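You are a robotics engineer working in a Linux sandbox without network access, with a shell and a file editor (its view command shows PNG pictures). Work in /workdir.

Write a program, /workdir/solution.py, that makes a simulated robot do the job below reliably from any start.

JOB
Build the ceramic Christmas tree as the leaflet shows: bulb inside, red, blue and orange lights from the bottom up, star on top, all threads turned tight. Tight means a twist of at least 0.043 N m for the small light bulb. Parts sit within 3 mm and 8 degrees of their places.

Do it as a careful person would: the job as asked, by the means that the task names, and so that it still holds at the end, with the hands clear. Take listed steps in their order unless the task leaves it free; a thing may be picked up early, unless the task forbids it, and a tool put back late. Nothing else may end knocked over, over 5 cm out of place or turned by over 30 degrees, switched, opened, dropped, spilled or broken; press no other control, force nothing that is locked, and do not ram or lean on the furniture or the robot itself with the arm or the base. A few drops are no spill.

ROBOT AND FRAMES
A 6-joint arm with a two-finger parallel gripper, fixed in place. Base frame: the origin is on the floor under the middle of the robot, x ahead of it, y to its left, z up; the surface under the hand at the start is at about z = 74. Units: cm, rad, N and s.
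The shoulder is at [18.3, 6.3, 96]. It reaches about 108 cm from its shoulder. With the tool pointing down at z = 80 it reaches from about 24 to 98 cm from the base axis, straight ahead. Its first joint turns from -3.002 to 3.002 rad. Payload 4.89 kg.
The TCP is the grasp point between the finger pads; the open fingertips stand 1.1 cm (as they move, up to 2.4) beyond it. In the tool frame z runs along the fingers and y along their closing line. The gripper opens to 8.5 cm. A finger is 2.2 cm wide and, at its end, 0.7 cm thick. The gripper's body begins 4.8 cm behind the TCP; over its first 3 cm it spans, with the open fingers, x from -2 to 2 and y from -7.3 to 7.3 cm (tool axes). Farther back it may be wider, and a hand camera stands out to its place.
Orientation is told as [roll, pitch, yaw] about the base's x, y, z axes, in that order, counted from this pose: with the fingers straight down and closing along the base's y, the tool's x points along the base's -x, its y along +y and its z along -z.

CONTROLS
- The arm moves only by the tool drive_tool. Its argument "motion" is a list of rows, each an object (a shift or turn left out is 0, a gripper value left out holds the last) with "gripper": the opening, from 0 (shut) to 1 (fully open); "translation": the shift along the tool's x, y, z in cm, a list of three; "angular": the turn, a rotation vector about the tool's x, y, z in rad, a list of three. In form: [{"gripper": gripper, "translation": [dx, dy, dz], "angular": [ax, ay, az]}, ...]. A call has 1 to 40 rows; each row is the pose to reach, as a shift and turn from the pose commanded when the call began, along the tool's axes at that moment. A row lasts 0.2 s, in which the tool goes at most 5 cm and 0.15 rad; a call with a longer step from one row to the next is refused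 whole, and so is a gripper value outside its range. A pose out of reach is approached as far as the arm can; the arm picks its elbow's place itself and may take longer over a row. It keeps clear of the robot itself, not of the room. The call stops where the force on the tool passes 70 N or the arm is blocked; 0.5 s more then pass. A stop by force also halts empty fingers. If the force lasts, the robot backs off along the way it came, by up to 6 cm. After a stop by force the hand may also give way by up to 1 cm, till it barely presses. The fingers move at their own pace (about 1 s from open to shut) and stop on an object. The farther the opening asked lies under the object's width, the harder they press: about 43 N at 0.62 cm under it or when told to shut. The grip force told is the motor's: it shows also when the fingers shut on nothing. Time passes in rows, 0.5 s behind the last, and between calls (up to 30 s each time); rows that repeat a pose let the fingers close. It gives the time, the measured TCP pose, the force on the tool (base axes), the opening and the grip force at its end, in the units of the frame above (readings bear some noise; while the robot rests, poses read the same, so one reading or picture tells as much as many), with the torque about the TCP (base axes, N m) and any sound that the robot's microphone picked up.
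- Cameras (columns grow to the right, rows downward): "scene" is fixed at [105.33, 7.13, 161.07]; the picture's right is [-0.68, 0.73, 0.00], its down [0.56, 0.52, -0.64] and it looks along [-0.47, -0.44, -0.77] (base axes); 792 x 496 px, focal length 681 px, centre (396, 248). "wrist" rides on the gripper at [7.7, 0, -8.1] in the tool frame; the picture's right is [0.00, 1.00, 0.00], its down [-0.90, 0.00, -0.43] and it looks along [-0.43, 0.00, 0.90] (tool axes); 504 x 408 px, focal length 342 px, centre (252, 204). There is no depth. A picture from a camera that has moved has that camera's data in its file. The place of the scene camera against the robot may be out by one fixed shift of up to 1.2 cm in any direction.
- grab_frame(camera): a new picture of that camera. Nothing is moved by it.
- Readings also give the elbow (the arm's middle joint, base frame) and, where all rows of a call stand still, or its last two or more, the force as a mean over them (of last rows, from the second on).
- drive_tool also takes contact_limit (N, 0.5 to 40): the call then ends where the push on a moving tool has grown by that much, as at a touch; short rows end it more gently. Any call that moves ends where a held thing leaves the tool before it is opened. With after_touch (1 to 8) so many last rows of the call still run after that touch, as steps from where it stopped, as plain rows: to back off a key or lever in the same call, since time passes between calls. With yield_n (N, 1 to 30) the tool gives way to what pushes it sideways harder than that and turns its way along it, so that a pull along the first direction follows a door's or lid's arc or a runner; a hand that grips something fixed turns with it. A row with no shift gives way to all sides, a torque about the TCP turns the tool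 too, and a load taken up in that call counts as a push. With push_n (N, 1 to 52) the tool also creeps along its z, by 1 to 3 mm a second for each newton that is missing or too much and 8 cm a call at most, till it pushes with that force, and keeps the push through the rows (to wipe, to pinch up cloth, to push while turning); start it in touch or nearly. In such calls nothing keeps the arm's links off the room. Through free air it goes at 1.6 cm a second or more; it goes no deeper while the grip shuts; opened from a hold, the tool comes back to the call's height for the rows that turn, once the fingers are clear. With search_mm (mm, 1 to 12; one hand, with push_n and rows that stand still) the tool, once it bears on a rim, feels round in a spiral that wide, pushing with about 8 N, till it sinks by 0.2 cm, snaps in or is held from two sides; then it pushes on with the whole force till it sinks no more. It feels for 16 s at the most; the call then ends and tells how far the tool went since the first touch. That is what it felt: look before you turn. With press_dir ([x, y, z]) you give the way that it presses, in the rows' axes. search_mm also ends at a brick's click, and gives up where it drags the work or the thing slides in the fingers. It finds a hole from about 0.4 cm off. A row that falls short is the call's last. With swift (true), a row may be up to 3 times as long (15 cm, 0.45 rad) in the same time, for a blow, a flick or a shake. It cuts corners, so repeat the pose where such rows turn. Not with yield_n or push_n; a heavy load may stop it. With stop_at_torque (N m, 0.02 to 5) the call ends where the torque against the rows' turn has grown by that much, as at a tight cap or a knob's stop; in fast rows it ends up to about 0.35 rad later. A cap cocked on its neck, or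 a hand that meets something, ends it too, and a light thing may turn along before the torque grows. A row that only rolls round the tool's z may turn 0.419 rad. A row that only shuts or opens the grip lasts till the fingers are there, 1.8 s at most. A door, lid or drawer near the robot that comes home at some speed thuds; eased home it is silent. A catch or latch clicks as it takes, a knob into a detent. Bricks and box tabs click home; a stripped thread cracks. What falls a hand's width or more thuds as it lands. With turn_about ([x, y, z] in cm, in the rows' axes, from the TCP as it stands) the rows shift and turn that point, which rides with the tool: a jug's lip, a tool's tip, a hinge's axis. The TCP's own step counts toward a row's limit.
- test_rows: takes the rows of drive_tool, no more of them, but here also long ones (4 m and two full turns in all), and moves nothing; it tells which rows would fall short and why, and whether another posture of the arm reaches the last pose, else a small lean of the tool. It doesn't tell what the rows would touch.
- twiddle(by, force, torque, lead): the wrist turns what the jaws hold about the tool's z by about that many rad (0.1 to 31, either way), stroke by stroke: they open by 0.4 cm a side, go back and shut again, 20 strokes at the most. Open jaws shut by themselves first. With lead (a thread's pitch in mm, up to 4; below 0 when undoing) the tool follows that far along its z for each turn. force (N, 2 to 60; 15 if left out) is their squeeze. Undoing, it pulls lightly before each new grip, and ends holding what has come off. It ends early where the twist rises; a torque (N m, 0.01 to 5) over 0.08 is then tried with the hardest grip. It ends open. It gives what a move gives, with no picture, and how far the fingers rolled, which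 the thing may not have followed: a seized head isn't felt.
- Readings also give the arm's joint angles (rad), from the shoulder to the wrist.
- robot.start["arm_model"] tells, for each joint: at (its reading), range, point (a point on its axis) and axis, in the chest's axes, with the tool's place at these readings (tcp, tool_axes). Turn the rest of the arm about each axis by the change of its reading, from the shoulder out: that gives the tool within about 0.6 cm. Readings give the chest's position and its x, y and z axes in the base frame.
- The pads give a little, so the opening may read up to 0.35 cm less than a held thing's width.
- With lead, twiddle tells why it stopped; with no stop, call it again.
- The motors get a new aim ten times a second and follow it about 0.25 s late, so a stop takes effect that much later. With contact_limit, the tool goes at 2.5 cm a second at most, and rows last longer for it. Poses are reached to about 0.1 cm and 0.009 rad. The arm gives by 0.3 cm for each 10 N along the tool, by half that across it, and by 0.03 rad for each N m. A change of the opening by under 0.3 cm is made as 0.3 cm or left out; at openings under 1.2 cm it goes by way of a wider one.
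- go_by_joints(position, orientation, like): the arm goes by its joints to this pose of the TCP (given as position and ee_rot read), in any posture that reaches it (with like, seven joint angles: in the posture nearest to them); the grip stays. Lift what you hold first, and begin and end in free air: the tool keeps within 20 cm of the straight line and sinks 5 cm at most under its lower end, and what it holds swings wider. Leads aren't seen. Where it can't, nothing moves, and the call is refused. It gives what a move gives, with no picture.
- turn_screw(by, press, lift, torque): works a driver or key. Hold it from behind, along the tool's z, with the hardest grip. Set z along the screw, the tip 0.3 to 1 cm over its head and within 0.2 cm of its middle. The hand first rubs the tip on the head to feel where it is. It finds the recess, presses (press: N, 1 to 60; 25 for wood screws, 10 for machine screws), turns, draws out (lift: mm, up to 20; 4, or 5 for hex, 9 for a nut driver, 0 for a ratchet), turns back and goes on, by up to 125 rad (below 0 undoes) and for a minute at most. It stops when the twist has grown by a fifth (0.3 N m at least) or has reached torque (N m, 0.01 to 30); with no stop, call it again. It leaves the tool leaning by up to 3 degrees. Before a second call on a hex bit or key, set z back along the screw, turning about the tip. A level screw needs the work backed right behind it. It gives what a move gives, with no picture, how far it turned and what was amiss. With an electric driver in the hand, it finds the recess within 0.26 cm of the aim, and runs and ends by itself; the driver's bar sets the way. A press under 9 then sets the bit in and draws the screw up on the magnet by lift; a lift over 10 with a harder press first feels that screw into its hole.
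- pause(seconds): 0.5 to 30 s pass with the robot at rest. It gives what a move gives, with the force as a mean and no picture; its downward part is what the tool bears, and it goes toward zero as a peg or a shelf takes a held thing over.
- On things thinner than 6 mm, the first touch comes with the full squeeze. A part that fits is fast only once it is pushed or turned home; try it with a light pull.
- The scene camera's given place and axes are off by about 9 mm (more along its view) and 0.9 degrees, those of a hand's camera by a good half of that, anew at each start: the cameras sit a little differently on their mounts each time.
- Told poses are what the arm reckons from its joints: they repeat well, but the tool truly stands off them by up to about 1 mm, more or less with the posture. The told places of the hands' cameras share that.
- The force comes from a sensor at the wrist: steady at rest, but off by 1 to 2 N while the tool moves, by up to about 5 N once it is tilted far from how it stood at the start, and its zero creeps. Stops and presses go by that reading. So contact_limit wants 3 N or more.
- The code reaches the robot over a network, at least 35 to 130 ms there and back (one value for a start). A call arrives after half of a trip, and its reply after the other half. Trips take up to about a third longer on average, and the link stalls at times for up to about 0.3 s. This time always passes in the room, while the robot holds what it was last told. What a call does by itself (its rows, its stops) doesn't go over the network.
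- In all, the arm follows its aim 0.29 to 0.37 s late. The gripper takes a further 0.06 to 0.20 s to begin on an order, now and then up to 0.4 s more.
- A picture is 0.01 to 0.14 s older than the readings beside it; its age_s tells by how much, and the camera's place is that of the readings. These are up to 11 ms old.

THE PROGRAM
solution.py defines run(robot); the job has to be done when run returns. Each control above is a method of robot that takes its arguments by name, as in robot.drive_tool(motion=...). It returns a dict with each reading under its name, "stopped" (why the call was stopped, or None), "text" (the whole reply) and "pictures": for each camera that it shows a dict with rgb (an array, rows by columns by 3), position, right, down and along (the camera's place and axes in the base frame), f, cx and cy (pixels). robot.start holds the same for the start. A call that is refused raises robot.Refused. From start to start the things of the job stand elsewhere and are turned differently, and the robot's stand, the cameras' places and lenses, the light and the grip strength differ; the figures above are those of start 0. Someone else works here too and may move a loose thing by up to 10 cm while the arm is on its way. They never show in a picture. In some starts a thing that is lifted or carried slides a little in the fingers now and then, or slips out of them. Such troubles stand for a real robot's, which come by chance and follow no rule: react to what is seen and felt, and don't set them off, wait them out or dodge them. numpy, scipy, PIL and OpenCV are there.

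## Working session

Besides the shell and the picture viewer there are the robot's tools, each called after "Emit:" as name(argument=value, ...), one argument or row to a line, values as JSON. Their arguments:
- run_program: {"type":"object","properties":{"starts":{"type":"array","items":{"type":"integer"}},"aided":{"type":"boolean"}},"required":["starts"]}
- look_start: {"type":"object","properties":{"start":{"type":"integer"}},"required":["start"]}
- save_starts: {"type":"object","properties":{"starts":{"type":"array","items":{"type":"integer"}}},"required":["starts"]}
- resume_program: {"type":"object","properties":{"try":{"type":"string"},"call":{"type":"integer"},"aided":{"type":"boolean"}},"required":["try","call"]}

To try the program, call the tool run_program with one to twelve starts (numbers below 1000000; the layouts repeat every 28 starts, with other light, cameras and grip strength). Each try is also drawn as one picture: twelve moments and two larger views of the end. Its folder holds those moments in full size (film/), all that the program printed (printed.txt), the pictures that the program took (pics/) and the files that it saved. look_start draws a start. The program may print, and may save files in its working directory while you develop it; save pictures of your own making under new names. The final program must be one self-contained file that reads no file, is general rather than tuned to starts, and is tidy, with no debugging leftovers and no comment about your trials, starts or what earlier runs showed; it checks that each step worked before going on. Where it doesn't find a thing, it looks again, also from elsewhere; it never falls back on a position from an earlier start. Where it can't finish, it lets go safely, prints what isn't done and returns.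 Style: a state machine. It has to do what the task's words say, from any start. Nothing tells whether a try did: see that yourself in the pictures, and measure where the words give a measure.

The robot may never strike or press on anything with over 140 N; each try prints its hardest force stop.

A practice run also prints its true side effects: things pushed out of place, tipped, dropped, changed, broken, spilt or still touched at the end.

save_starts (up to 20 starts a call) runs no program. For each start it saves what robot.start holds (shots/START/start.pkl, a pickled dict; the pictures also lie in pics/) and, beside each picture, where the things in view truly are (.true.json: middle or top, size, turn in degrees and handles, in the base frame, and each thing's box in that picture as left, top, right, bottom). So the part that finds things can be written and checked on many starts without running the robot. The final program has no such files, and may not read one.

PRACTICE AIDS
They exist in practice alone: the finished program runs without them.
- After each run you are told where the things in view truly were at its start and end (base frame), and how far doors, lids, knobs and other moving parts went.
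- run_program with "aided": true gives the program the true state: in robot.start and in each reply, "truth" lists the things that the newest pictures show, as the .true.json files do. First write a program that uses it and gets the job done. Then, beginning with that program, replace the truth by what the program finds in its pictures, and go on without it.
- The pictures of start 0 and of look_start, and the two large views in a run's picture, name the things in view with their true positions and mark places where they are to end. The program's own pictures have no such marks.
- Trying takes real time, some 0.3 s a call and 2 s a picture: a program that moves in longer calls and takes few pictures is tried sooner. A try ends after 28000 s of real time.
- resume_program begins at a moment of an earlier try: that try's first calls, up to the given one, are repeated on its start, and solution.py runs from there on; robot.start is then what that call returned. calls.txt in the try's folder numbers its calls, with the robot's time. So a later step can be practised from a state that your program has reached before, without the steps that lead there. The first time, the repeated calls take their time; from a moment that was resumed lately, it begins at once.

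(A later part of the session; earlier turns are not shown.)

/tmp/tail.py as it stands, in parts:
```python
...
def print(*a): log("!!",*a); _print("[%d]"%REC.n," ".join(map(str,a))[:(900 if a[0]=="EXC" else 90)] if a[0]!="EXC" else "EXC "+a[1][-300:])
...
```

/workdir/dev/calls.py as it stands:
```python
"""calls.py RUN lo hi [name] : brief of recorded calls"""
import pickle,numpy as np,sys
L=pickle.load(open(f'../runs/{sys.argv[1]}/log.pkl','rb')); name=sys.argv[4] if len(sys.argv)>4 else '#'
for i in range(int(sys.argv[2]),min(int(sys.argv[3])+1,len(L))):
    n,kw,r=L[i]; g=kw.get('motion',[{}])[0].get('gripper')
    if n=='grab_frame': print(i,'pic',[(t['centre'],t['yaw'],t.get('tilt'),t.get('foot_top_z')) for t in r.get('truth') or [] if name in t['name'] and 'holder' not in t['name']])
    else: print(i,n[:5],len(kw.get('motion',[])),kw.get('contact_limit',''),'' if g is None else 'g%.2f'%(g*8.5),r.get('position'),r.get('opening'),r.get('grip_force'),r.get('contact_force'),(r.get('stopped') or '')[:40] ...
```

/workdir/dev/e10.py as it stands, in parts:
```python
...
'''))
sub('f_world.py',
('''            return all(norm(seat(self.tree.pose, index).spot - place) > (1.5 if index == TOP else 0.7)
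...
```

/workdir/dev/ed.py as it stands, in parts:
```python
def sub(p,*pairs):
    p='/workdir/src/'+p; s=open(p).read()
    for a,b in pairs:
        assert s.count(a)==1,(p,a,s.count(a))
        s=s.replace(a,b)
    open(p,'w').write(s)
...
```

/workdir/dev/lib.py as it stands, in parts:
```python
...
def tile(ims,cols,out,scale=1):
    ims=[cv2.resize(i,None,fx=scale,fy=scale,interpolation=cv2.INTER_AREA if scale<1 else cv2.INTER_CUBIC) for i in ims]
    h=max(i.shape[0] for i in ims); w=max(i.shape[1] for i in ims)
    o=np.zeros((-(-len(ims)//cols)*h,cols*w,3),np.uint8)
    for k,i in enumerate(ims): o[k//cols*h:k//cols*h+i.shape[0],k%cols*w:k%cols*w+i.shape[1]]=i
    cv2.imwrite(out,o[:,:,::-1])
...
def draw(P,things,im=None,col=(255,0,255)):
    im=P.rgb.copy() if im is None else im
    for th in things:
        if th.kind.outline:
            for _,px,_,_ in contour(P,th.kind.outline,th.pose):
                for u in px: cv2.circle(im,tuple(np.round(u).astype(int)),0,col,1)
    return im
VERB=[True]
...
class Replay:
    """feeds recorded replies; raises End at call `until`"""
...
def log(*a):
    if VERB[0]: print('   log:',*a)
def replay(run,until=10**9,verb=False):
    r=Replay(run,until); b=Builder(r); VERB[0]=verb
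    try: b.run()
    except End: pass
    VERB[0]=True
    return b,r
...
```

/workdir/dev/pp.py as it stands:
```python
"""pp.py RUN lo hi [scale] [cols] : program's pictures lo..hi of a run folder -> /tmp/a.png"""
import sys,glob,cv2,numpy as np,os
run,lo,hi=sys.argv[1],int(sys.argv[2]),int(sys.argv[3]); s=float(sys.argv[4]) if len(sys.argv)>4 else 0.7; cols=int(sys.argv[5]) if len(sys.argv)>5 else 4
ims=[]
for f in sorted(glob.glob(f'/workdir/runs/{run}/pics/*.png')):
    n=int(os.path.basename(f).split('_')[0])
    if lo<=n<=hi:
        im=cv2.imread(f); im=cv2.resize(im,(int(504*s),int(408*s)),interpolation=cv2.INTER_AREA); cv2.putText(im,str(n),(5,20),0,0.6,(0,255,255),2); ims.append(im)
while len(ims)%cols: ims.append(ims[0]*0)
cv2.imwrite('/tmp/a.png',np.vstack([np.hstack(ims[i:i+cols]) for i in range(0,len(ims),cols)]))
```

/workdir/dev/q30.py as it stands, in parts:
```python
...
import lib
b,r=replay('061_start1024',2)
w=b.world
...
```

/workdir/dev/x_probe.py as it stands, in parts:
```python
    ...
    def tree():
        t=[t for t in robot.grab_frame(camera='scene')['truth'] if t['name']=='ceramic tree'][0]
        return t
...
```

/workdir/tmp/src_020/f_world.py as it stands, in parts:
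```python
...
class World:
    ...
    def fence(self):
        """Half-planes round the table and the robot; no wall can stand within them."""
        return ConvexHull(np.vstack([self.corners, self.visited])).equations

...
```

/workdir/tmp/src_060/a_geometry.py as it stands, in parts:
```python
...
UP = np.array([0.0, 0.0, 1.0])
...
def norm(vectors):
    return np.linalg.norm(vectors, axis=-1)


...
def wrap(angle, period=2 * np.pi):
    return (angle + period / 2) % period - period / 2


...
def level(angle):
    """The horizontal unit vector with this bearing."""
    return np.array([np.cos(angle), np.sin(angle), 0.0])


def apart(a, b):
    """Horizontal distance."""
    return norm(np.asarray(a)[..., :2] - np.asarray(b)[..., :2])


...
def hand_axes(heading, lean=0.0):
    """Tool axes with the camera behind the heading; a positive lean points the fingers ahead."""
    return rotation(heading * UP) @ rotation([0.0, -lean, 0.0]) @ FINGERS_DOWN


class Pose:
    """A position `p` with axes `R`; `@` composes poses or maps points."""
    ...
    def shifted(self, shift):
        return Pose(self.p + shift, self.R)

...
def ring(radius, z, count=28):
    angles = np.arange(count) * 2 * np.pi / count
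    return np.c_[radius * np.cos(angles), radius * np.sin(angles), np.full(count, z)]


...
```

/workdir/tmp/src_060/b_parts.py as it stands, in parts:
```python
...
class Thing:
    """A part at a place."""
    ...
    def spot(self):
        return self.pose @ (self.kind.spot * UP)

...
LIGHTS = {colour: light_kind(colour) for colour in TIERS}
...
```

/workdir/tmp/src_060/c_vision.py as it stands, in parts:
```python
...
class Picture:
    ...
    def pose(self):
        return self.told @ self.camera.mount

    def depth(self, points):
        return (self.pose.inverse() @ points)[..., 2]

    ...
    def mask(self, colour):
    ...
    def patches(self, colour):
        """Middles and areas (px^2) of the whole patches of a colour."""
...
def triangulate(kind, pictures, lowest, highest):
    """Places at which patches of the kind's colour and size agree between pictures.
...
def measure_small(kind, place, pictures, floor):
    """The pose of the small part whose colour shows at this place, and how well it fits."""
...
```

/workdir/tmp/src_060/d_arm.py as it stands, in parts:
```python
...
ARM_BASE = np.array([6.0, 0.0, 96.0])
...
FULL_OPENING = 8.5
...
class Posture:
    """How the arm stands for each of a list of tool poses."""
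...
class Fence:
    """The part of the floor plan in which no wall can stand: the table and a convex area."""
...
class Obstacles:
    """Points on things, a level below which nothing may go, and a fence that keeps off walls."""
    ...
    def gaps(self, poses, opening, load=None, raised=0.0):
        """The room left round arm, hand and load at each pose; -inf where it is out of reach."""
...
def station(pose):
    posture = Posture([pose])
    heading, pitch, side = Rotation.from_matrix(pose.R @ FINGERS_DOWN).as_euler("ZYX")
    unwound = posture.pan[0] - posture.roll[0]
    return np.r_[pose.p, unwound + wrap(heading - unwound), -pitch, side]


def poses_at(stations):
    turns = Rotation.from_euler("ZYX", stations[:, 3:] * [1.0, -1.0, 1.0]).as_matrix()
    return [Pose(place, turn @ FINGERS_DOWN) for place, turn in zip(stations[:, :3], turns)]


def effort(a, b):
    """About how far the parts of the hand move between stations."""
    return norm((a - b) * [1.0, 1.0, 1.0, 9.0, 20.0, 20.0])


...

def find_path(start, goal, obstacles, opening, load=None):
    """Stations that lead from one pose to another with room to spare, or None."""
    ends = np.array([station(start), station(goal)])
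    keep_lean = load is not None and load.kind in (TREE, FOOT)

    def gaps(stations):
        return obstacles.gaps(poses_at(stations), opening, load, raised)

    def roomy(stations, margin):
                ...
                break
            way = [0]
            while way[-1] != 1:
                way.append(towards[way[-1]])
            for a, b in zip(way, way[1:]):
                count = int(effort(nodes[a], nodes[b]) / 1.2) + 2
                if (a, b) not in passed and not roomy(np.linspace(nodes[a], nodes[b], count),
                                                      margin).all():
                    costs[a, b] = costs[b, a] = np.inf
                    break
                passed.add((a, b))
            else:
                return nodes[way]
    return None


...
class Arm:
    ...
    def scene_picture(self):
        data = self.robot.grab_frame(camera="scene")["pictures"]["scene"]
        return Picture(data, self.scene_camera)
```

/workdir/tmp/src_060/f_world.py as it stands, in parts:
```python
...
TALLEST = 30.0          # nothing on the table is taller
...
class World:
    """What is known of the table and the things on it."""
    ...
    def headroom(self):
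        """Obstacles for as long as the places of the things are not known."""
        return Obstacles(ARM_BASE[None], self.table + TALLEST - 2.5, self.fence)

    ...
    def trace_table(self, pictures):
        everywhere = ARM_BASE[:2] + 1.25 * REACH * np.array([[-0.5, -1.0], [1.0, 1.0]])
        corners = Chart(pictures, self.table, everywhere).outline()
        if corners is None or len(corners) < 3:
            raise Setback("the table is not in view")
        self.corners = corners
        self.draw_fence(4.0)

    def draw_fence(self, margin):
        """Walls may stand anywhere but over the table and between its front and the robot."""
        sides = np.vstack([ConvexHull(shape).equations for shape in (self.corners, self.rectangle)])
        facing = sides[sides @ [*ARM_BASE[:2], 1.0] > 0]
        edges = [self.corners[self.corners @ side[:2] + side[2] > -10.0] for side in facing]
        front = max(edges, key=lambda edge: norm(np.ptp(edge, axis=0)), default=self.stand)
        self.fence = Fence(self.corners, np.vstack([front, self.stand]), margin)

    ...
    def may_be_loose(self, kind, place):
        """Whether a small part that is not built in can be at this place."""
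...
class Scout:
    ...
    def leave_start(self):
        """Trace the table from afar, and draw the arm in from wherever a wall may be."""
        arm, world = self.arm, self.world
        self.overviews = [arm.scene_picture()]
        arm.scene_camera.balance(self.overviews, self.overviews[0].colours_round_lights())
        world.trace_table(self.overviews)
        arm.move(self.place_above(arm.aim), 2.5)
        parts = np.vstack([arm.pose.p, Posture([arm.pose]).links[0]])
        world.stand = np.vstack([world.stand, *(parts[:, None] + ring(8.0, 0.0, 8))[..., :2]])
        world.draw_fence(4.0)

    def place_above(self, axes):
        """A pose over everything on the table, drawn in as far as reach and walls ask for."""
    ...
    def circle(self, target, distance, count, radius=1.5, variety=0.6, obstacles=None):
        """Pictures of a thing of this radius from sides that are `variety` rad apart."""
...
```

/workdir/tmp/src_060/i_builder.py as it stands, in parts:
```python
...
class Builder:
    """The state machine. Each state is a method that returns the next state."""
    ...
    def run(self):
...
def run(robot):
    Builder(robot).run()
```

View /tmp/a.png

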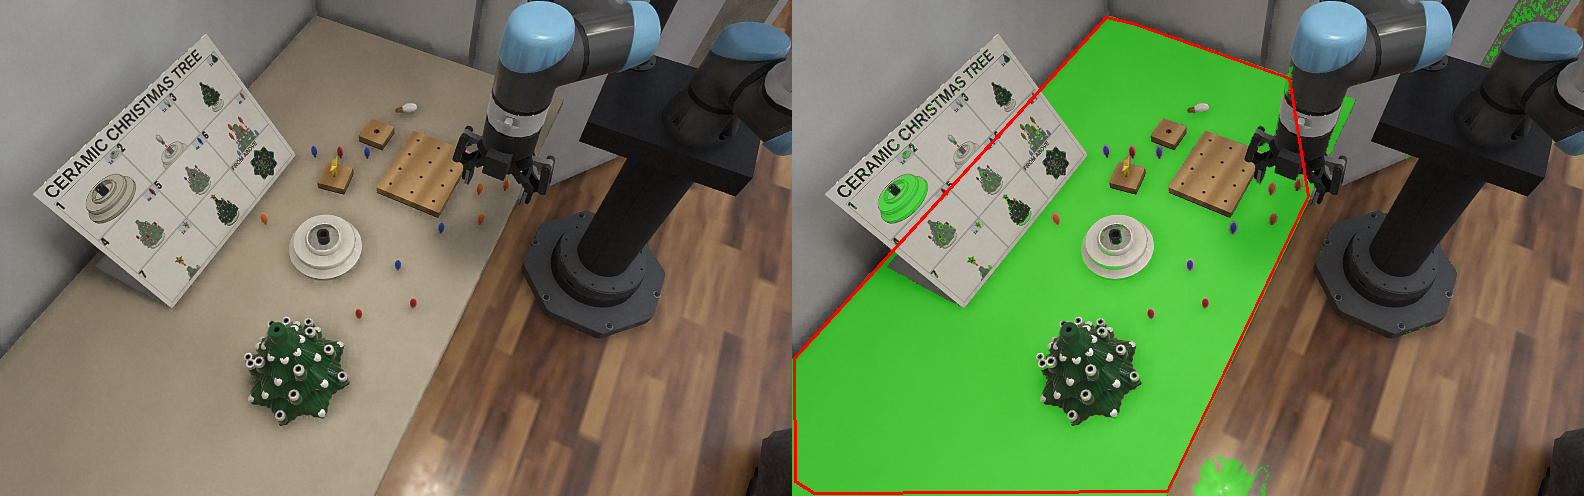

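```bash
cd /workdir/dev; cat > q31.py <<'E'
from lib import *
b,r=replay('061_start1024',2)
w=b.world
u=b.scout.chance.uniform
places = ARM_BASE + u(-90.0, 90.0, (6000, 3))
places[:, 2] = w.table + TALLEST + u(4.0, 11.0, len(places))
places = places[(w.fence.depth(places) > 4.0) & (apart(places, ARM_BASE) > 35.0)]
print(len(places))
options = [Pose(place, hand_axes(u(-np.pi, np.pi), u(-0.4, 0.45))) for place in places]
g=w.headroom().gaps(options, FULL_OPENING)
print(np.isfinite(g).sum(), (g>0).sum(), (g>2.9).sum())
print(np.array([o.p for o,x in zip(options,g) if x>2.9])[:50])
d=w.fence.depths
im=np.dstack([np.clip(128+d*6,0,255)]*3).astype(np.uint8); im[np.abs(d)<0.3]=(255,0,0)
for o,x in zip(options,g):
    c=((o.p[:2]-Fence.CORNER)/Fence.CELL).astype(int); cv2.circle(im,tuple(c),1,(0,255,0) if x>2.9 else (0,0,255) if np.isfinite(x) else (90,90,0),-1)
tile([im],1,'/tmp/a.png',1.4)
E
python q31.py
```

```text
1018
503 23 1
[[ 39.43 -10.77 110.28]]
```

View /tmp/a.png

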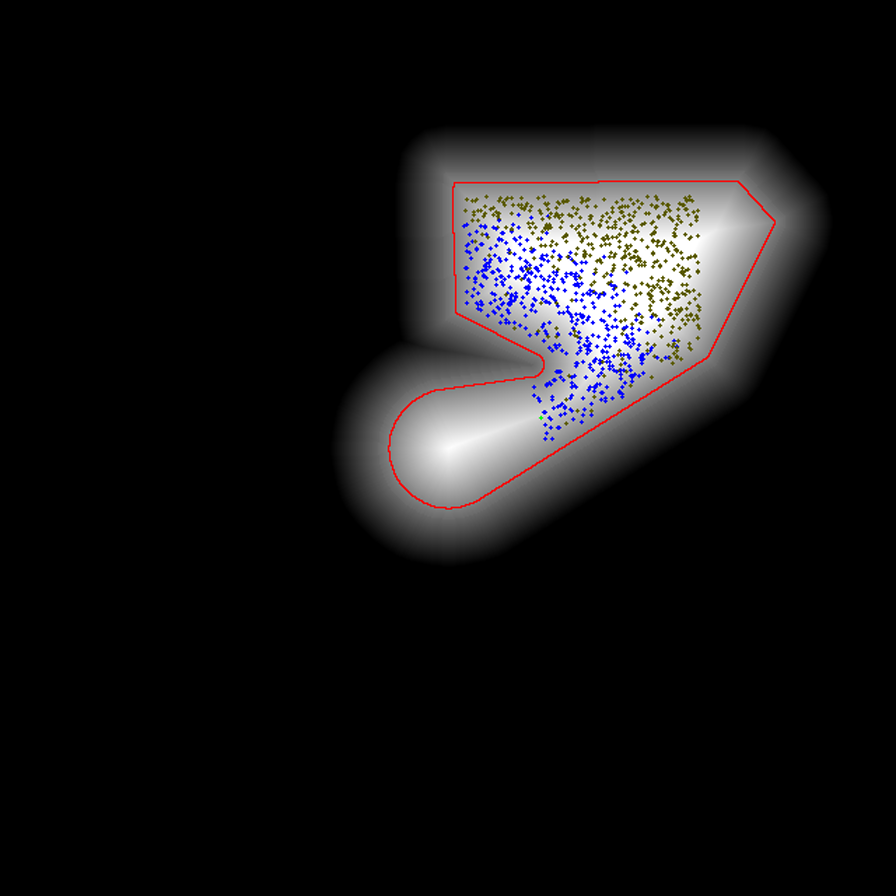

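```bash
cd /workdir/dev; cat > q32.py <<'E'
from lib import *
import glob,os
from multiprocessing import Pool
def count(w):
    u=np.random.default_rng(0).uniform
    places = ARM_BASE + u(-90.0, 90.0, (6000, 3))
    places[:, 2] = w.table + TALLEST + u(4.0, 11.0, len(places))
    places = places[(w.fence.depth(places) > 4.0) & (apart(places, ARM_BASE) > 35.0)]
    options = [Pose(place, hand_axes(u(-np.pi, np.pi), u(-0.4, 0.45))) for place in places]
    return int((w.headroom().gaps(options, FULL_OPENING)>2.9).sum())
def one(run):
    r=Replay(run); b=Builder(r); VERB[0]=False
    try:
        b.scout.leave_start()
        w=b.world; a0=ConvexHull(w.corners).volume; c0=count(w)
        b.scout.overviews.append(b.arm.scene_picture()); w.trace_table(b.scout.overviews)
        return run,int(a0),int(ConvexHull(w.corners).volume),c0,count(w)
    except BaseException as e: return run,repr(e)
runs=[os.path.basename(os.path.dirname(p)) for p in sorted(glob.glob('/workdir/runs/0[456]*/log.pkl')) if os.path.basename(os.path.dirname(p))>='042']
with Pool(4) as p:
    for x in p.imap(one,runs): print(x)
E
nproc; python q32.py 2>&1 | grep -v differs
```

```text
2
DIVERGED 3 drive_tool grab_frame
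DIVERGED 3 drive_tool grab_frame
('042_start106', 6423, 7480, 93, 112)
('043_start114', 8041, 8068, 132, 307)
('043_start124', 6910, 7423, 607, 625)
('043_start130', 8384, 8403, 100, 100)
('043_start137', 8605, 8623, 739, 720)
('043_start16', 7721, 7721, 125, 125)
('043_start161', 6836, 6853, 234, 227)
('043_start27', 9022, 9041, 438, 438)
('043_start4', 6970, 6970, 19, 19)
('044_start206', 7862, 7879, 414, 413)
('045_start200', 3122, 6678, 71, 127)
('045_start201', 7141, 7115, 266, 264)
('045_start202', 8602, 8606, 156, 155)
('045_start203', 7798, 7798, 355, 355)
('045_start204', 8759, 8759, 334, 334)
('045_start205', 7861, 7933, 321, 315)
('045_start208', 8275, 8275, 657, 657)
('045_start214', 8215, 8215, 139, 139)
('045_start216', 6466, 6539, 301, 294)
('045_start219', 4760, 4778, 201, 205)
('045_start221', 7751, 8012, 586, 667)
('045_start222', 7373, 7408, 282, 287)
('046_start205', 7861, 7933, 321, 315)
('049_start301', 7142, 7159, 284, 286)
('050_start313', 7797, 8335, 249, 262)
('051_start313', 7797, 8335, 249, 262)
('051_start314', 'End()')
('051_start315', 5254, 5353, 68, 255)
('051_start316', 7444, 7468, 66, 78)
('051_start317', 7678, 7703, 303, 300)
('051_start318', 8562, 8562, 460, 460)
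('051_start319', 7431, 7431, 360, 360)
('051_start320', 7506, 7938, 430, 612)
('051_start321', 8298, 8297, 485, 485)
('051_start322', 7356, 7356, 297, 297)
('051_start323', 6867, 6869, 123, 110)
('051_start324', 6273, 6312, 206, 206)
('060_start315', 5254, 5353, 68, 255)
('061_start1018', 'End()')
('061_start1024', 7381, 7630, 1, 290)
('061_start1061', 7095, 7088, 653, 635)
('061_start1085', 8227, 8262, 340, 334)
('061_start1121', 7024, 7047, 287, 296)
('061_start1140', 2867, 6651, 5, 221)
('061_start1149', 5562, 5585, 160, 144)
('061_start1150', 8367, 8455, 242, 314)
('061_start1158', 5706, 5706, 500, 500)
```

```bash
cd /workdir/dev; cat > q33.py <<'E'
from lib import *
import lib
orig=lib.find_path
saved=[]
def fp(*a,**k):
    r=orig(*a,**k)
    if r is None: saved.append((a,k)); print('no path', rr.n if 'rr' in globals() else '')
    return r
lib.find_path=fp
rr=Replay('061_start1061',283); b=Builder(rr); VERB[0]=False
try: b.run()
except End: pass
start,goal,obs,opening,load=saved[-1][0]
print(station(start),station(goal),opening)
print('gaps',obs.gaps([start,goal],opening,load), Posture([start,goal]).spare, Posture([start,goal]).roll)
print('tree',b.world.tree.pose.p, b.world.leaflet.pose.p)
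for up in (0.5,1,2,3,5,8,12,20):
    print(up,obs.gaps([goal.shifted(up*UP),goal.shifted(-up*goal.axis)],opening,load), obs.gaps([start.shifted(up*UP)],opening,load))
pickle.dump((station(start),station(goal),obs.points.data,obs.floor,b.world.corners,b.world.stand,opening,load.kind.name,load.pose.p,load.pose.R),open('/workdir/tmp/nopath.pkl','wb'))
E
python q33.py
```

```text
fit_light: the red light is not where it was
no path 282
fit_light: no free way for the arm
[ 48.65 -44.89  84.22  -1.57   0.12   0.  ] [61.08 -5.64 87.39 -1.93  0.12  0.  ] 1.32
gaps [3.   1.39] [24.5  19.71] [0.56 1.64]
tree [ 58.75 -14.26  77.55] [ 81.02 -15.21  74.02]
0.5 [1.45 1.51] [3.]
1 [1.49 1.6 ] [3.]
2 [1.82 1.99] [3.]
3 [2.22 2.58] [3.]
5 [2.73 3.  ] [3.]
8 [3. 3.] [3.]
12 [3. 3.] [3.]
20 [3. 3.] [3.]
```

```bash
cd /workdir/dev; cat > q34.py <<'E'
from lib import *
import lib
s,g,pts,floor,corners,stand,opening,kn,lp,lR=pickle.load(open('/workdir/tmp/nopath.pkl','rb'))
w=World(); w.corners=corners; w.stand=stand; w.draw_fence(1.0)
obs=Obstacles(pts,floor,w.fence)
load=Thing(LIGHTS['red'],Pose(lp,lR))
start,goal=poses_at(np.array([s,g]))
n=[0]; od=lib.dijkstra
def dj(*a,**k):
    n[0]+=1; return od(*a,**k)
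lib.dijkstra=dj
t=time.time(); print(find_path(start,goal,obs,opening,load),n,time.time()-t)
for up in (5,9,14,20,28):
    a,b=s+np.eye(6)[2]*up,g+np.eye(6)[2]*up
    print(up,obs.gaps(poses_at(np.linspace(a,b,20)),opening,load,2.5))
print(obs.gaps(poses_at(np.linspace(g,g+np.eye(6)[2]*28,20)),opening,load,2.5))
E
python q34.py
```

```text
None [600] 6.642202138900757
5 [ 3.    3.    3.    3.    3.    3.    3.    3.    2.03  0.1  -1.01 -0.77 -0.16 -0.63 -1.43 -1.27 -0.55 -0.37  0.71  2.73]
9 [ 3.    3.    3.    3.    3.    3.    3.    3.    3.    3.    2.9   3.    2.41  0.46 -0.93 -0.51 -0.58  1.02  2.93  3.  ]
14 [ 3.    3.    3.    3.    3.    3.    3.    3.    3.    3.    3.    3.    3.    1.93  0.57 -0.07  0.3   2.35  3.    3.  ]
20 [3. 3. 3. 3. 3. 3. 3. 3. 3. 3. 3. 3. 3. 3. 3. 3. 3. 3. 3. 3.]
28 [3. 3. 3. 3. 3. 3. 3. 3. 3. 3. 3. 3. 3. 3. 3. 3. 3. 3. 3. 3.]
[1.39 1.59 2.21 2.61 3.   3.   3.   3.   3.   3.   3.   3.   3.   3.   3.   3.   3.   3.   3.   3.  ]
```

```bash
cd /workdir/dev; cat > q35.py <<'E'
from lib import *
import lib,inspect
s,g,pts,floor,corners,stand,opening,kn,lp,lR=pickle.load(open('/workdir/tmp/nopath.pkl','rb'))
w=World(); w.corners=corners; w.stand=stand; w.draw_fence(1.0)
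obs=Obstacles(pts,floor,w.fence)
load=Thing(LIGHTS['red'],Pose(lp,lR))
src=open('/workdir/src/d_arm.py').read(); src=src[src.index('def find_path'):src.index('# -----',src.index('def find_path'))]
n=[0]; od=lib.dijkstra
def dj(*a,**k):
    n[0]+=1; return od(*a,**k)
lib.dijkstra=dj
rng=np.random.default_rng(0)
cases=[(s,g)]
tree=np.array([58.75,-14.26,77.55])
while len(cases)<40:
    a=np.r_[rng.uniform(35,75),rng.uniform(-55,-25),84,rng.uniform(-2.5,1),0.12,0]
    ang=rng.uniform(-np.pi,np.pi); b=np.r_[tree+9*level(ang)+rng.uniform(9,14)*UP,wrap(ang+np.pi),0.12,0]
    b=station(poses_at(b[None])[0]); a=station(poses_at(a[None])[0])
    if obs.gaps(poses_at(np.array([a,b])),opening,load).min()>0.3: cases.append((a,b))
for pen in (0,0.5,1.5,3.0):
    exec(src.replace("= np.inf\n                    break","= np.inf\n                    costs[[a, b]] += %f\n                    break"%pen),lib.__dict__)
    L,N=[],[]; t=time.time()
    for a,b in cases:
        n[0]=0; p=lib.find_path(*poses_at(np.array([a,b])),obs,opening,load)
        L.append(np.nan if p is None else effort(p[1:],p[:-1]).sum()); N.append(n[0])
    print(pen,'fails',np.isnan(L).sum(),'len',np.nanmean(L[1:]),'first',L[0],N[0],'iters mean/max',np.mean(N),max(N),'t %.1f'%(time.time()-t))
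E
python q35.py
```

```text
0 fails 2 len 40.53525656887777 first nan 600 iters mean/max 73.05 600 t 25.9
0.5 fails 0 len 40.75519260052225 first 63.73028837576983 168 iters mean/max 39.275 253 t 18.3
1.5 fails 0 len 40.97059390258235 first 63.73028837576983 107 iters mean/max 30.525 181 t 13.2
3.0 fails 0 len 41.10865987552079 first 63.73028837576983 89 iters mean/max 28.45 159 t 14.2
```

```bash
cd /workdir/dev; python - <<'E'
from ed import *
sub('d_arm.py',("""                    costs[a, b] = costs[b, a] = np.inf
                    break
""","""                    costs[a, b] = costs[b, a] = np.inf
                    costs[[a, b]] += 3.0    # other ways by these stations are likely to fail too
                    break
"""))
sub('f_world.py',("""        world.stand = np.vstack([world.stand, *(parts[:, None] + ring(8.0, 0.0, 8))[..., :2]])
        world.draw_fence(4.0)
""","""        world.stand = np.vstack([world.stand, *(parts[:, None] + ring(8.0, 0.0, 8))[..., :2]])
        self.overviews.append(arm.scene_picture())      # it shows what the arm was hiding
        world.trace_table(self.overviews)
"""))
E
sed -n 38,75p ../runs/061_start1024/log.txt | cut -c1-170; grep -h "insert bulb" ../runs/0[456]*/log.txt | awk '{print $10}' | sort | uniq -c | sort -k2 | head -60
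```

```text
[196] STATE decide
[196] STATE tighten_bulb
[202] twiddle 6.004 None [-0.01  0.04 -0.17] [0.09, 0.04, -0.04]
[203] twiddle 6.004 None [-0.03  0.06 -0.4 ] [0.02, 0.04, -0.03]
[204] twiddle 6.004 None [-0.03  0.07 -0.59] [0.1, 0.01, -0.01]
[205] twiddle 0.541 the twist at the wrist rose to the torque asked for [-0.01  0.08 -0.6 ] [0.04, 0.04, -0.02]
[207] STATE decide
[207] STATE place_tree
[219] !! place_tree: the tree is not where it was
[219] STATE recover
[219] STATE survey
[258] STATE decide
[258] STATE place_tree
[279] held tree [-0.02 -0.05  0.06] turn [-0. -0. -0.]
[282] held tree [0.01 0.04 0.03] turn [-0.   -0.01 -0.  ]
[286] insert tree lean 0.6 miss [0.03 0.  ] sunk 1.13/1.15 now [-0.05 -0.06] tilt 0.00
[297] tree on foot [-0.07 -0.04  3.59] tilt 0.003
[297] STATE decide
[297] STATE fit_light
[311] share 0.73 0.73
[311] held red light [ 0.   -0.01 -0.04] turn [-0.  0. -0.]
[313] insert red light lean 0.25 miss [0.03 0.  ] sunk 1.24/1.15 now [ 0.05 -0.03] tilt 0.00
[316] STATE decide
[316] STATE fit_light
[332] share 0.70 0.69
[332] held red light [-0.    0.06 -0.04] turn [-0. -0. -0.]
[335] insert red light lean 0.25 miss [0.03 0.  ] sunk 1.23/1.15 now [ 0.03 -0.02] tilt 0.00
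[338] STATE decide
[338] STATE fit_light
[353] share 0.72 0.76
[353] held red light [-0.   -0.03 -0.03] turn [0. 0. 0.]
[360] insert red light lean 0.25 miss [0.03 0.  ] sunk 1.30/1.15 now [-0.03  0.06] tilt 0.00
[363] STATE decide
[363] STATE fit_light
[380] share 0.77 0.80
[380] held red light [-0.    0.01 -0.14] turn [0.01 0.   0.  ]
[384] insert red light lean 0.12 miss [0.03 0.  ] sunk 1.35/1.15 now [-0.06  0.02] tilt 0.01
[387] STATE decide
      1 0.18/0.90
      1 0.72/0.90
      1 0.76/0.90
      2 0.77/0.90
      1 0.79/0.90
      2 0.80/0.90
      2 0.81/0.90
      1 0.82/0.90
      2 0.83/0.90
      6 0.84/0.90
      1 0.85/0.90
      1 0.86/0.90
     27 sunk
```

```bash
cd /workdir/dev; grep  "insert bulb" ../runs/0[456]*/log.txt | sed 's/..\/runs\///; s/\/log.txt//' | cut -c1-130; python calls.py 061_start1024 128 207 | grep -v "pic \[\]" | cut -c1-140 | head -80
```

```text
040_start130:[151] insert bulb lean 0.85 miss [0. 0.] sunk 0.81/0.90 now [0.   0.08] tilt 0.02
041_start100:[108] insert bulb lean 0.85 miss [0. 0.] sunk 0.84/0.90 now [ 0.03 -0.04] tilt 0.02
041_start106:[115] insert bulb lean 0.85 miss [0. 0.] sunk 0.84/0.90 now [-0.03 -0.03] tilt 0.01
041_start125:[93] insert bulb lean 0.85 miss [0. 0.] sunk 0.84/0.90 now [-0.04 -0.04] tilt 0.02
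041_start156:[152] insert bulb lean 0.85 miss [0. 0.] sunk 0.84/0.90 now [-0.03 -0.01] tilt 0.01
041_start161:[160] insert bulb lean 0.85 miss [0. 0.] sunk 0.84/0.90 now [0.06 0.03] tilt 0.02
041_start177:[64] insert bulb lean 1.0 miss [0. 0.] sunk 0.77/0.90 now [-0.02  0.01] tilt 0.01
044_start206:[158] insert bulb lean 1.0 miss [0. 0.] sunk 0.79/0.90 now [ 0.04 -0.01] tilt 0.01
045_start200:[130] insert bulb lean 0.85 miss [0. 0.] sunk 0.84/0.90 now [-0.02  0.04] tilt 0.01
045_start201:[188] insert bulb lean 0.85 miss [0. 0.] sunk 0.83/0.90 now [0.01 0.03] tilt 0.00
045_start202:[100] insert bulb lean 0.85 miss [0. 0.] sunk 0.83/0.90 now [-0.03  0.05] tilt 0.00
045_start203:[160] insert bulb lean 0.85 miss [0. 0.] sunk 0.72/0.90 now [-0.01  0.01] tilt 0.02
045_start204:[132] insert bulb lean 0.85 miss [0. 0.] sunk 0.80/0.90 now [0.05 0.04] tilt 0.03
045_start205:[68] insert bulb lean 1.0 miss [0. 0.] sunk 0.76/0.90 now [-0.01 -0.03] tilt 0.02
045_start208:[75] insert bulb lean 0.85 miss [0. 0.] sunk 0.77/0.90 now [-0.   -0.04] tilt 0.01
045_start214:[130] insert bulb lean 0.85 miss [0. 0.] sunk 0.82/0.90 now [0.   0.08] tilt 0.02
045_start216:[179] insert bulb lean 0.85 miss [0. 0.] sunk 0.81/0.90 now [0.06 0.03] tilt 0.03
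045_start219:[132] insert bulb lean 0.85 miss [0. 0.] sunk 0.80/0.90 now [0.03 0.05] tilt 0.02
045_start221:[118] insert bulb lean 0.85 miss [0. 0.] sunk 0.86/0.90 now [-0.02 -0.01] tilt 0.00
045_start222:[141] insert bulb lean 0.85 miss [0. 0.] sunk 0.85/0.90 now [-0.03 -0.07] tilt 0.01
046_start205:[74] insert bulb lean 1.0 miss [0.03 0.  ] sunk 0.75/0.90 now [-0.    0.03] tilt 0.01
049_start301:[171] insert bulb lean 0.85 miss [0.03 0.  ] sunk 0.82/0.90 now [ 0.02 -0.  ] tilt 0.02
051_start313:[114] insert bulb lean 0.85 miss [0.03 0.  ] sunk 0.81/0.90 now [ 0.04 -0.01] tilt 0.02
051_start314:[117] insert bulb lean 0.85 miss [0.03 0.  ] sunk 0.56/0.90 now [-0.04  0.02] tilt 0.00
051_start316:[94] insert bulb lean 0.85 miss [0.03 0.  ] sunk 0.80/0.90 now [ 0.02 -0.03] tilt 0.01
051_start317:[72] insert bulb lean 1.0 miss [0.03 0.  ] sunk 0.72/0.90 now [ 0.09 -0.01] tilt 0.01
051_start318:[151] insert bulb lean 0.85 miss [0.03 0.  ] sunk 0.79/0.90 now [ 0.03 -0.01] tilt 0.00
051_start319:[94] insert bulb lean 1.0 miss [0.03 0.  ] sunk 0.70/0.90 now [ 0.05 -0.07] tilt 0.03
051_start320:[71] insert bulb lean 0.85 miss [0.03 0.  ] sunk 0.79/0.90 now [-0.04 -0.07] tilt 0.02
051_start321:[93] insert bulb lean 0.85 miss [0.03 0.  ] sunk 0.79/0.90 now [-0.05 -0.03] tilt 0.01
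051_start322:[241] insert bulb lean 0.85 miss [0.03 0.  ] sunk 0.93/0.90 now [ 0.04 -0.02] tilt 0.02
051_start323:[86] insert bulb lean 0.85 miss [0.03 0.  ] sunk 0.82/0.90 now [ 0.02 -0.  ] tilt 0.02
051_start324:[125] insert bulb lean 0.85 miss [0.03 0.  ] sunk 0.80/0.90 now [-0.01 -0.01] tilt 0.02
060_start315:[109] insert bulb lean 0.85 miss [0.03 0.  ] sunk 0.79/0.90 now [0.02 0.01] tilt 0.01
061_start1018:[194] insert bulb lean 0.85 miss [0.03 0.  ] sunk 0.82/0.90 now [ 0.03 -0.  ] tilt 0.00
061_start1024:[151] insert bulb lean 0.85 miss [0.03 0.  ] sunk 0.10/0.90 now [-0.04  0.04] tilt 0.02
061_start1024:[159] insert bulb lean 0.85 miss [0.15 0.  ] sunk 0.03/0.90 now [ 0.02 -0.03] tilt 0.02
061_start1024:[166] insert bulb lean 0.85 miss [0.03 0.  ] sunk 0.06/0.90 now [-0.02  0.03] tilt 0.01
061_start1024:[173] insert bulb lean 0.85 miss [0.2 0. ] sunk -0.15/0.90 now [ 0.03 -0.16] tilt 0.01
061_start1024:[180] insert bulb lean 0.85 miss [0.  0.2] sunk 0.18/0.90 now [0.07 0.2 ] tilt 0.00
061_start1024:[187] insert bulb lean 0.85 miss [-0.2  0. ] sunk 0.30/0.90 now [-0.1   0.22] tilt 0.00
061_start1061:[119] insert bulb lean 0.85 miss [0.03 0.  ] sunk 0.81/0.90 now [ 0.01 -0.05] tilt 0.01
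061_start1085:[93] insert bulb lean 0.85 miss [0.03 0.  ] sunk 0.80/0.90 now [-0.    0.02] tilt 0.02
061_start1121:[231] insert bulb lean 0.85 miss [0.03 0.  ] sunk 0.80/0.90 now [-0.    0.05] tilt 0.00
061_start1140:[175] insert bulb lean 0.85 miss [0.03 0.  ] sunk 0.76/0.90 now [-0.05  0.04] tilt 0.01
061_start1149:[209] insert bulb lean 0.85 miss [0.03 0.  ] sunk 0.79/0.90 now [ 0.05 -0.03] tilt 0.02
061_start1150:[93] insert bulb lean 0.85 miss [0.03 0.  ] sunk 0.76/0.90 now [ 0.01 -0.03] tilt 0.01
061_start1158:[134] insert bulb lean 0.85 miss [0.03 0.  ] sunk 0.78/0.90 now [-0.02  0.12] tilt 0.01
128 drive 8   [59.62, -37.3, 82.07] 2.76 0.0 [1.3, 0.4, -0.1] 
129 drive 4   [63.03, -36.29, 82.63] 2.76 0.1 [0.9, 0.3, 0.3] 
130 drive 2  g8.50 [63.03, -36.29, 82.63] 8.53 0.0 [0.9, 0.2, 0.3] 
132 drive 9   [59.03, -38.09, 83.22] 8.53 0.0 [-1.0, -0.6, -0.5] 
134 drive 2  g3.20 [59.02, -38.09, 83.22] 3.21 0.0 [-0.9, -0.9, -0.6] 
135 drive 28   [58.82, -37.67, 82.29] 3.21 0.0 [-1.5, -1.3, -1.5] 
136 drive 8   [58.84, -37.55, 82.12] 3.21 0.0 [-1.5, -1.4, -0.8] 
138 drive 4   [58.81, -37.66, 80.7] 3.21 0.2 [-1.4, -1.3, -0.9] 
139 drive 12 5.0  [58.77, -37.57, 76.63] 3.21 0.0 [-1.4, -1.4, -0.8] 
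140 drive 2  g1.85 [58.77, -37.57, 76.63] 2.11 4.2 [-1.3, -1.4, -0.7] 
141 drive 2  g1.45 [58.77, -37.56, 76.63] 2.11 19.2 [-1.7, -1.4, -0.5] 
142 drive 8   [58.8, -37.66, 82.09] 2.11 19.9 [-1.4, -1.6, -1.2] 
143 drive 29   [60.36, -52.76, 86.36] 2.11 19.3 [0.6, 1.0, 1.3] 
145 drive 5   [60.33, -52.69, 84.27] 2.11 19.5 [0.6, 1.0, 1.6] 
146 drive 3   [60.33, -52.69, 84.28] 2.11 19.9 [0.8, 0.7, 1.3] 
147 drive 3   [60.46, -52.74, 84.27] 2.11 20.1 [0.6, 0.9, 1.7] 
148 drive 3   [60.38, -52.78, 84.27] 2.11 19.7 [0.8, 1.3, 1.4] 
149 drive 16 4.0  [60.35, -52.75, 83.65] 2.11 19.6 [0.4, 1.8, 2.0] stopped in row 8: the force on the tool 
150 drive 4   [60.38, -52.75, 83.9] 2.11 19.2 [1.1, 0.9, 1.6] 
151 drive 13 4.0  [60.33, -52.68, 83.61] 2.11 19.8 [-0.2, 1.8, 2.2] stopped in row 5: the force on the tool 
152 drive 7   [60.39, -52.77, 86.35] 2.11 19.6 [0.7, 1.1, 1.0] 
153 drive 3   [60.23, -52.77, 86.21] 2.11 19.2 [0.8, 0.8, 1.6] 
155 drive 4   [60.41, -52.88, 84.32] 2.11 19.2 [0.7, 0.8, 1.2] 
156 drive 3   [60.34, -52.92, 84.31] 2.11 19.3 [1.0, 0.7, 1.7] 
157 drive 16 4.0  [60.31, -52.85, 83.74] 2.11 19.8 [0.4, 1.9, 2.3] stopped in row 7: the force on the tool 
158 drive 4   [60.32, -52.89, 83.95] 2.11 19.9 [0.9, 1.1, 1.8] 
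159 drive 14 4.0  [60.28, -52.81, 83.68] 2.11 19.5 [0.4, 1.6, 2.2] stopped in row 6: the force on the tool 
160 drive 7   [60.37, -52.95, 86.21] 2.11 19.7 [0.5, 0.7, 0.9] 
161 drive 3   [60.29, -52.7, 86.29] 2.11 19.5 [0.2, 0.7, 1.0] 
163 drive 4   [60.32, -52.78, 84.3] 2.11 18.9 [0.6, 0.8, 1.5] 
164 drive 16 4.0  [60.32, -52.73, 83.63] 2.11 19.8 [0.5, 1.5, 1.8] stopped in row 8: the force on the tool 
165 drive 4   [60.35, -52.79, 83.91] 2.11 19.7 [0.6, 1.3, 1.5] 
166 drive 14 4.0  [60.32, -52.71, 83.65] 2.11 19.9 [0.1, 1.9, 1.7] stopped in row 5: the force on the tool 
167 drive 7   [60.33, -52.75, 86.21] 2.11 19.3 [0.7, 1.1, 1.4] 
168 drive 3   [60.33, -52.76, 86.2] 2.11 19.9 [1.0, 0.7, 1.2] 
170 drive 4   [60.33, -52.95, 84.31] 2.11 19.8 [0.8, 1.3, 1.5] 
171 drive 16 4.0  [60.31, -52.96, 83.84] 2.11 19.6 [0.8, 0.6, 2.7] stopped in row 7: the force on the tool 
172 drive 4   [60.3, -52.94, 84.03] 2.11 20.3 [0.8, 0.9, 1.4] 
173 drive 14 4.0  [60.3, -52.93, 83.83] 2.11 19.4 [1.0, 0.8, 2.2] stopped in row 5: the force on the tool 
174 drive 6   [60.32, -52.92, 86.2] 2.11 20.0 [0.7, 0.8, 1.2] 
175 drive 3   [60.38, -52.79, 86.22] 2.11 19.7 [0.8, 1.2, 1.3] 
177 drive 4   [60.49, -52.59, 84.27] 2.11 19.5 [0.8, 1.1, 1.6] 
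178 drive 16 4.0  [60.43, -52.57, 83.61] 2.11 20.1 [-0.1, 1.2, 1.8] stopped in row 8: the force on the tool 
179 drive 4   [60.46, -52.56, 83.85] 2.11 19.8 [1.1, 0.9, 1.4] 
180 drive 13 4.0  [60.39, -52.55, 83.58] 2.11 19.7 [-0.2, 1.0, 1.8] stopped in row 6: the force on the tool 
181 drive 7   [60.42, -52.56, 86.16] 2.11 19.4 [0.8, 0.9, 1.3] 
182 drive 3   [60.28, -52.76, 86.26] 2.11 19.4 [0.6, 1.6, 1.3] 
184 drive 4   [60.2, -52.6, 84.36] 2.11 19.4 [0.8, 0.9, 1.6] 
185 drive 17 4.0  [60.21, -52.53, 83.35] 2.11 19.6 [0.0, 1.5, 2.3] stopped in row 10: the force on the tool
186 drive 4   [60.27, -52.6, 83.66] 2.11 19.6 [0.8, 0.4, 1.6] 
187 drive 12 4.0  [60.22, -52.54, 83.41] 2.11 19.2 [0.1, 1.8, 2.0] stopped in row 5: the force on the tool 
188 drive 2  g3.20 [60.25, -52.58, 83.43] 3.23 0.1 [0.5, 1.1, 2.0] 
189 drive 6   [60.23, -52.58, 86.83] 3.23 0.1 [1.0, 0.8, 1.1] 
190 drive 15   [61.41, -53.46, 90.41] 3.23 0.1 [0.6, 0.2, -0.1] 
191 drive 2  g8.50 [61.42, -53.45, 90.41] 8.53 0.1 [0.6, 0.2, -0.2] 
193 drive 15   [61.64, -54.26, 90.61] 8.53 0.0 [0.2, -0.2, -0.2] 
195 drive 14   [59.47, -56.0, 90.47] 8.53 0.0 [-0.6, -1.4, -1.1] 
197 drive 2  g4.00 [59.47, -56.0, 90.47] 4.0 0.0 [-0.4, -1.1, -1.4] 
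198 drive 17   [61.2, -54.06, 88.29] 4.0 0.2 [0.3, -0.5, -0.4] 
200 drive 4   [61.2, -54.04, 86.74] 4.0 0.1 [0.4, -0.3, 0.1] 
201 drive 10 5.0  [61.2, -54.08, 83.37] 4.0 0.1 [0.0, -0.2, -0.2] 
202 twidd 0   [61.19, -54.01, 83.12] 3.23 0.1 [0.4, -0.6, -0.2] 
203 twidd 0   [61.17, -53.99, 82.89] 3.23 0.1 [0.3, -0.1, -0.3] 
204 twidd 0   [61.17, -53.98, 82.7] 3.23 0.1 [0.2, -0.5, -0.1] 
205 twidd 0   [61.19, -53.97, 82.69] 3.32 0.0 [0.3, -0.1, -0.5] the twist at the wrist rose to the torqu
206 drive 2  g4.00 [61.19, -53.96, 82.69] 4.0 0.1 [0.2, -0.2, -0.2] 
207 drive 8   [61.24, -54.04, 88.28] 4.0 0.0 [0.0, -0.5, -0.6] 
```

```bash
cd /workdir/dev; python pp.py 061_start1024 128 202 0.75 4
```

```text
(no output)
```

View /tmp/a.png

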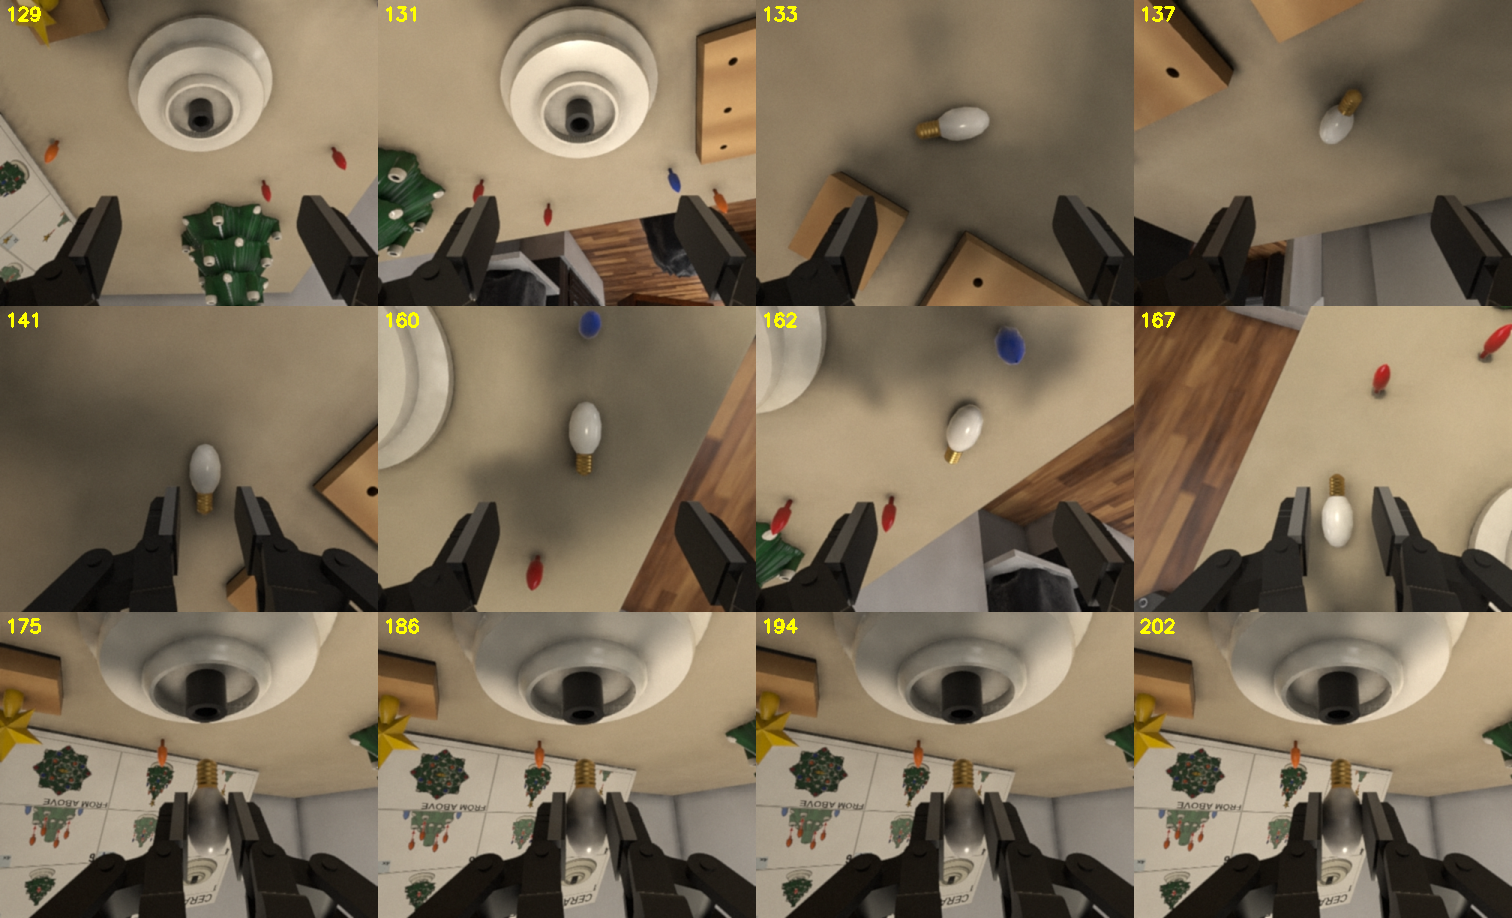

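```bash
cd /workdir/dev; cat > q36.py <<'E'
from lib import *
def snap(b):
    w=b.world
    return {'foot':None if w.foot is None else w.foot.pose.p[:2].copy(),'tree':w.tree.pose.p[:2].copy(),'loose':[(t.kind.name,t.spot.copy()) for t in w.loose]}
for run in sys.argv[1:]:
    r=Replay(run); b=Builder(r); VERB[0]=False
    snaps=[]
    osv=b.scout.survey
    def sv():
        before=snap(b) if b.world.tree is not None and b.scout.calibrated else None
        osv()
        if before:
            after=snap(b)
            print(run,r.n,'foot',before['foot'],after['foot'],'tree',before['tree'],after['tree'])
            for n,s in after['loose']:
                d=min([norm(s-s2) for n2,s2 in before['loose'] if n2==n],default=99)
                if d>0.8: print('   new',n,s,d)
            raise End
    b.scout.survey=sv
    try: b.run()
    except End: pass
E
for r in 061_start1018 061_start1024 061_start1061; do SRC=/workdir/tmp/src_060 python q36.py $r; done; SRC=/workdir/tmp/src_051 python q36.py 051_start322
```

```text
move_foot: the foot is not where it was
061_start1018 142 foot [ 64.31 -59.05] [ 71.48 -65.43] tree [ 87.89 -56.01] [ 87.92 -56.28]
survey: the leaflet is not to be seen
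place_tree: the tree is not where it was
061_start1024 258 foot [ 61.2  -54.03] [ 61.2  -54.06] tree [ 90.75 -51.04] [ 88.56 -57.7 ]
fit_light: the red light is not where it was
061_start1061 226 foot [ 58.66 -14.28] [ 58.66 -14.28] tree [ 58.76 -14.29] [ 58.75 -14.26]
move_foot: the foot is not where it was
051_start322 167 foot [ 68.48 -49.73] [ 64.41 -53.47] tree [ 92.67 -47.42] [ 92.57 -47.48]
```

```bash
cd /workdir/dev; cat > q37.py <<'E'
from lib import *
import lib
r=Replay('061_start1061',181); b=Builder(r); VERB[0]=False
ofl=b.world.find_loose; last=[]
def fl(p):
    last[:]=p; return ofl(p)
b.world.find_loose=fl
oi=b.scout.inspect; T=[]
def ins(t): T[:]=[t]; return oi(t)
b.scout.inspect=ins
try: b.run()
except End: pass
t=T[0]; w=b.world; print(t.spot, t.pose.tilt, r.n)
for place,views in triangulate(t.kind,last,w.table,w.table+30):
    print(place,len(views),w.may_be_loose(t.kind,place),measure_small(t.kind,place,views,w.table)[1])
ims=[]
for P in last:
    ims.append(draw(P,[t])); m=P.mask('red'); ims.append(np.dstack([m*255]*3).astype(np.uint8)); print(P.patches('red'), P.depth(t.spot))
tile(ims,4,'/tmp/a.png',0.8)
E
SRC=/workdir/tmp/src_060 python q37.py
```

```text
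fit_light: the red light is not where it was
[ 55.   -31.93  76.15] 0.0 181
[ 55.41 -28.68  81.76] 2 True 0.36923076923076925
(array([[385.84, 100.52],
       [249.93, 177.89],
       [330.87, 350.39],
       [186.13, 362.71]]), array([998, 748, 487, 445], dtype=int32)) 16.19404281926844
(array([[249.23, 176.64],
       [346.24, 238.6 ]]), array([765, 747], dtype=int32)) 16.25388119828588
```

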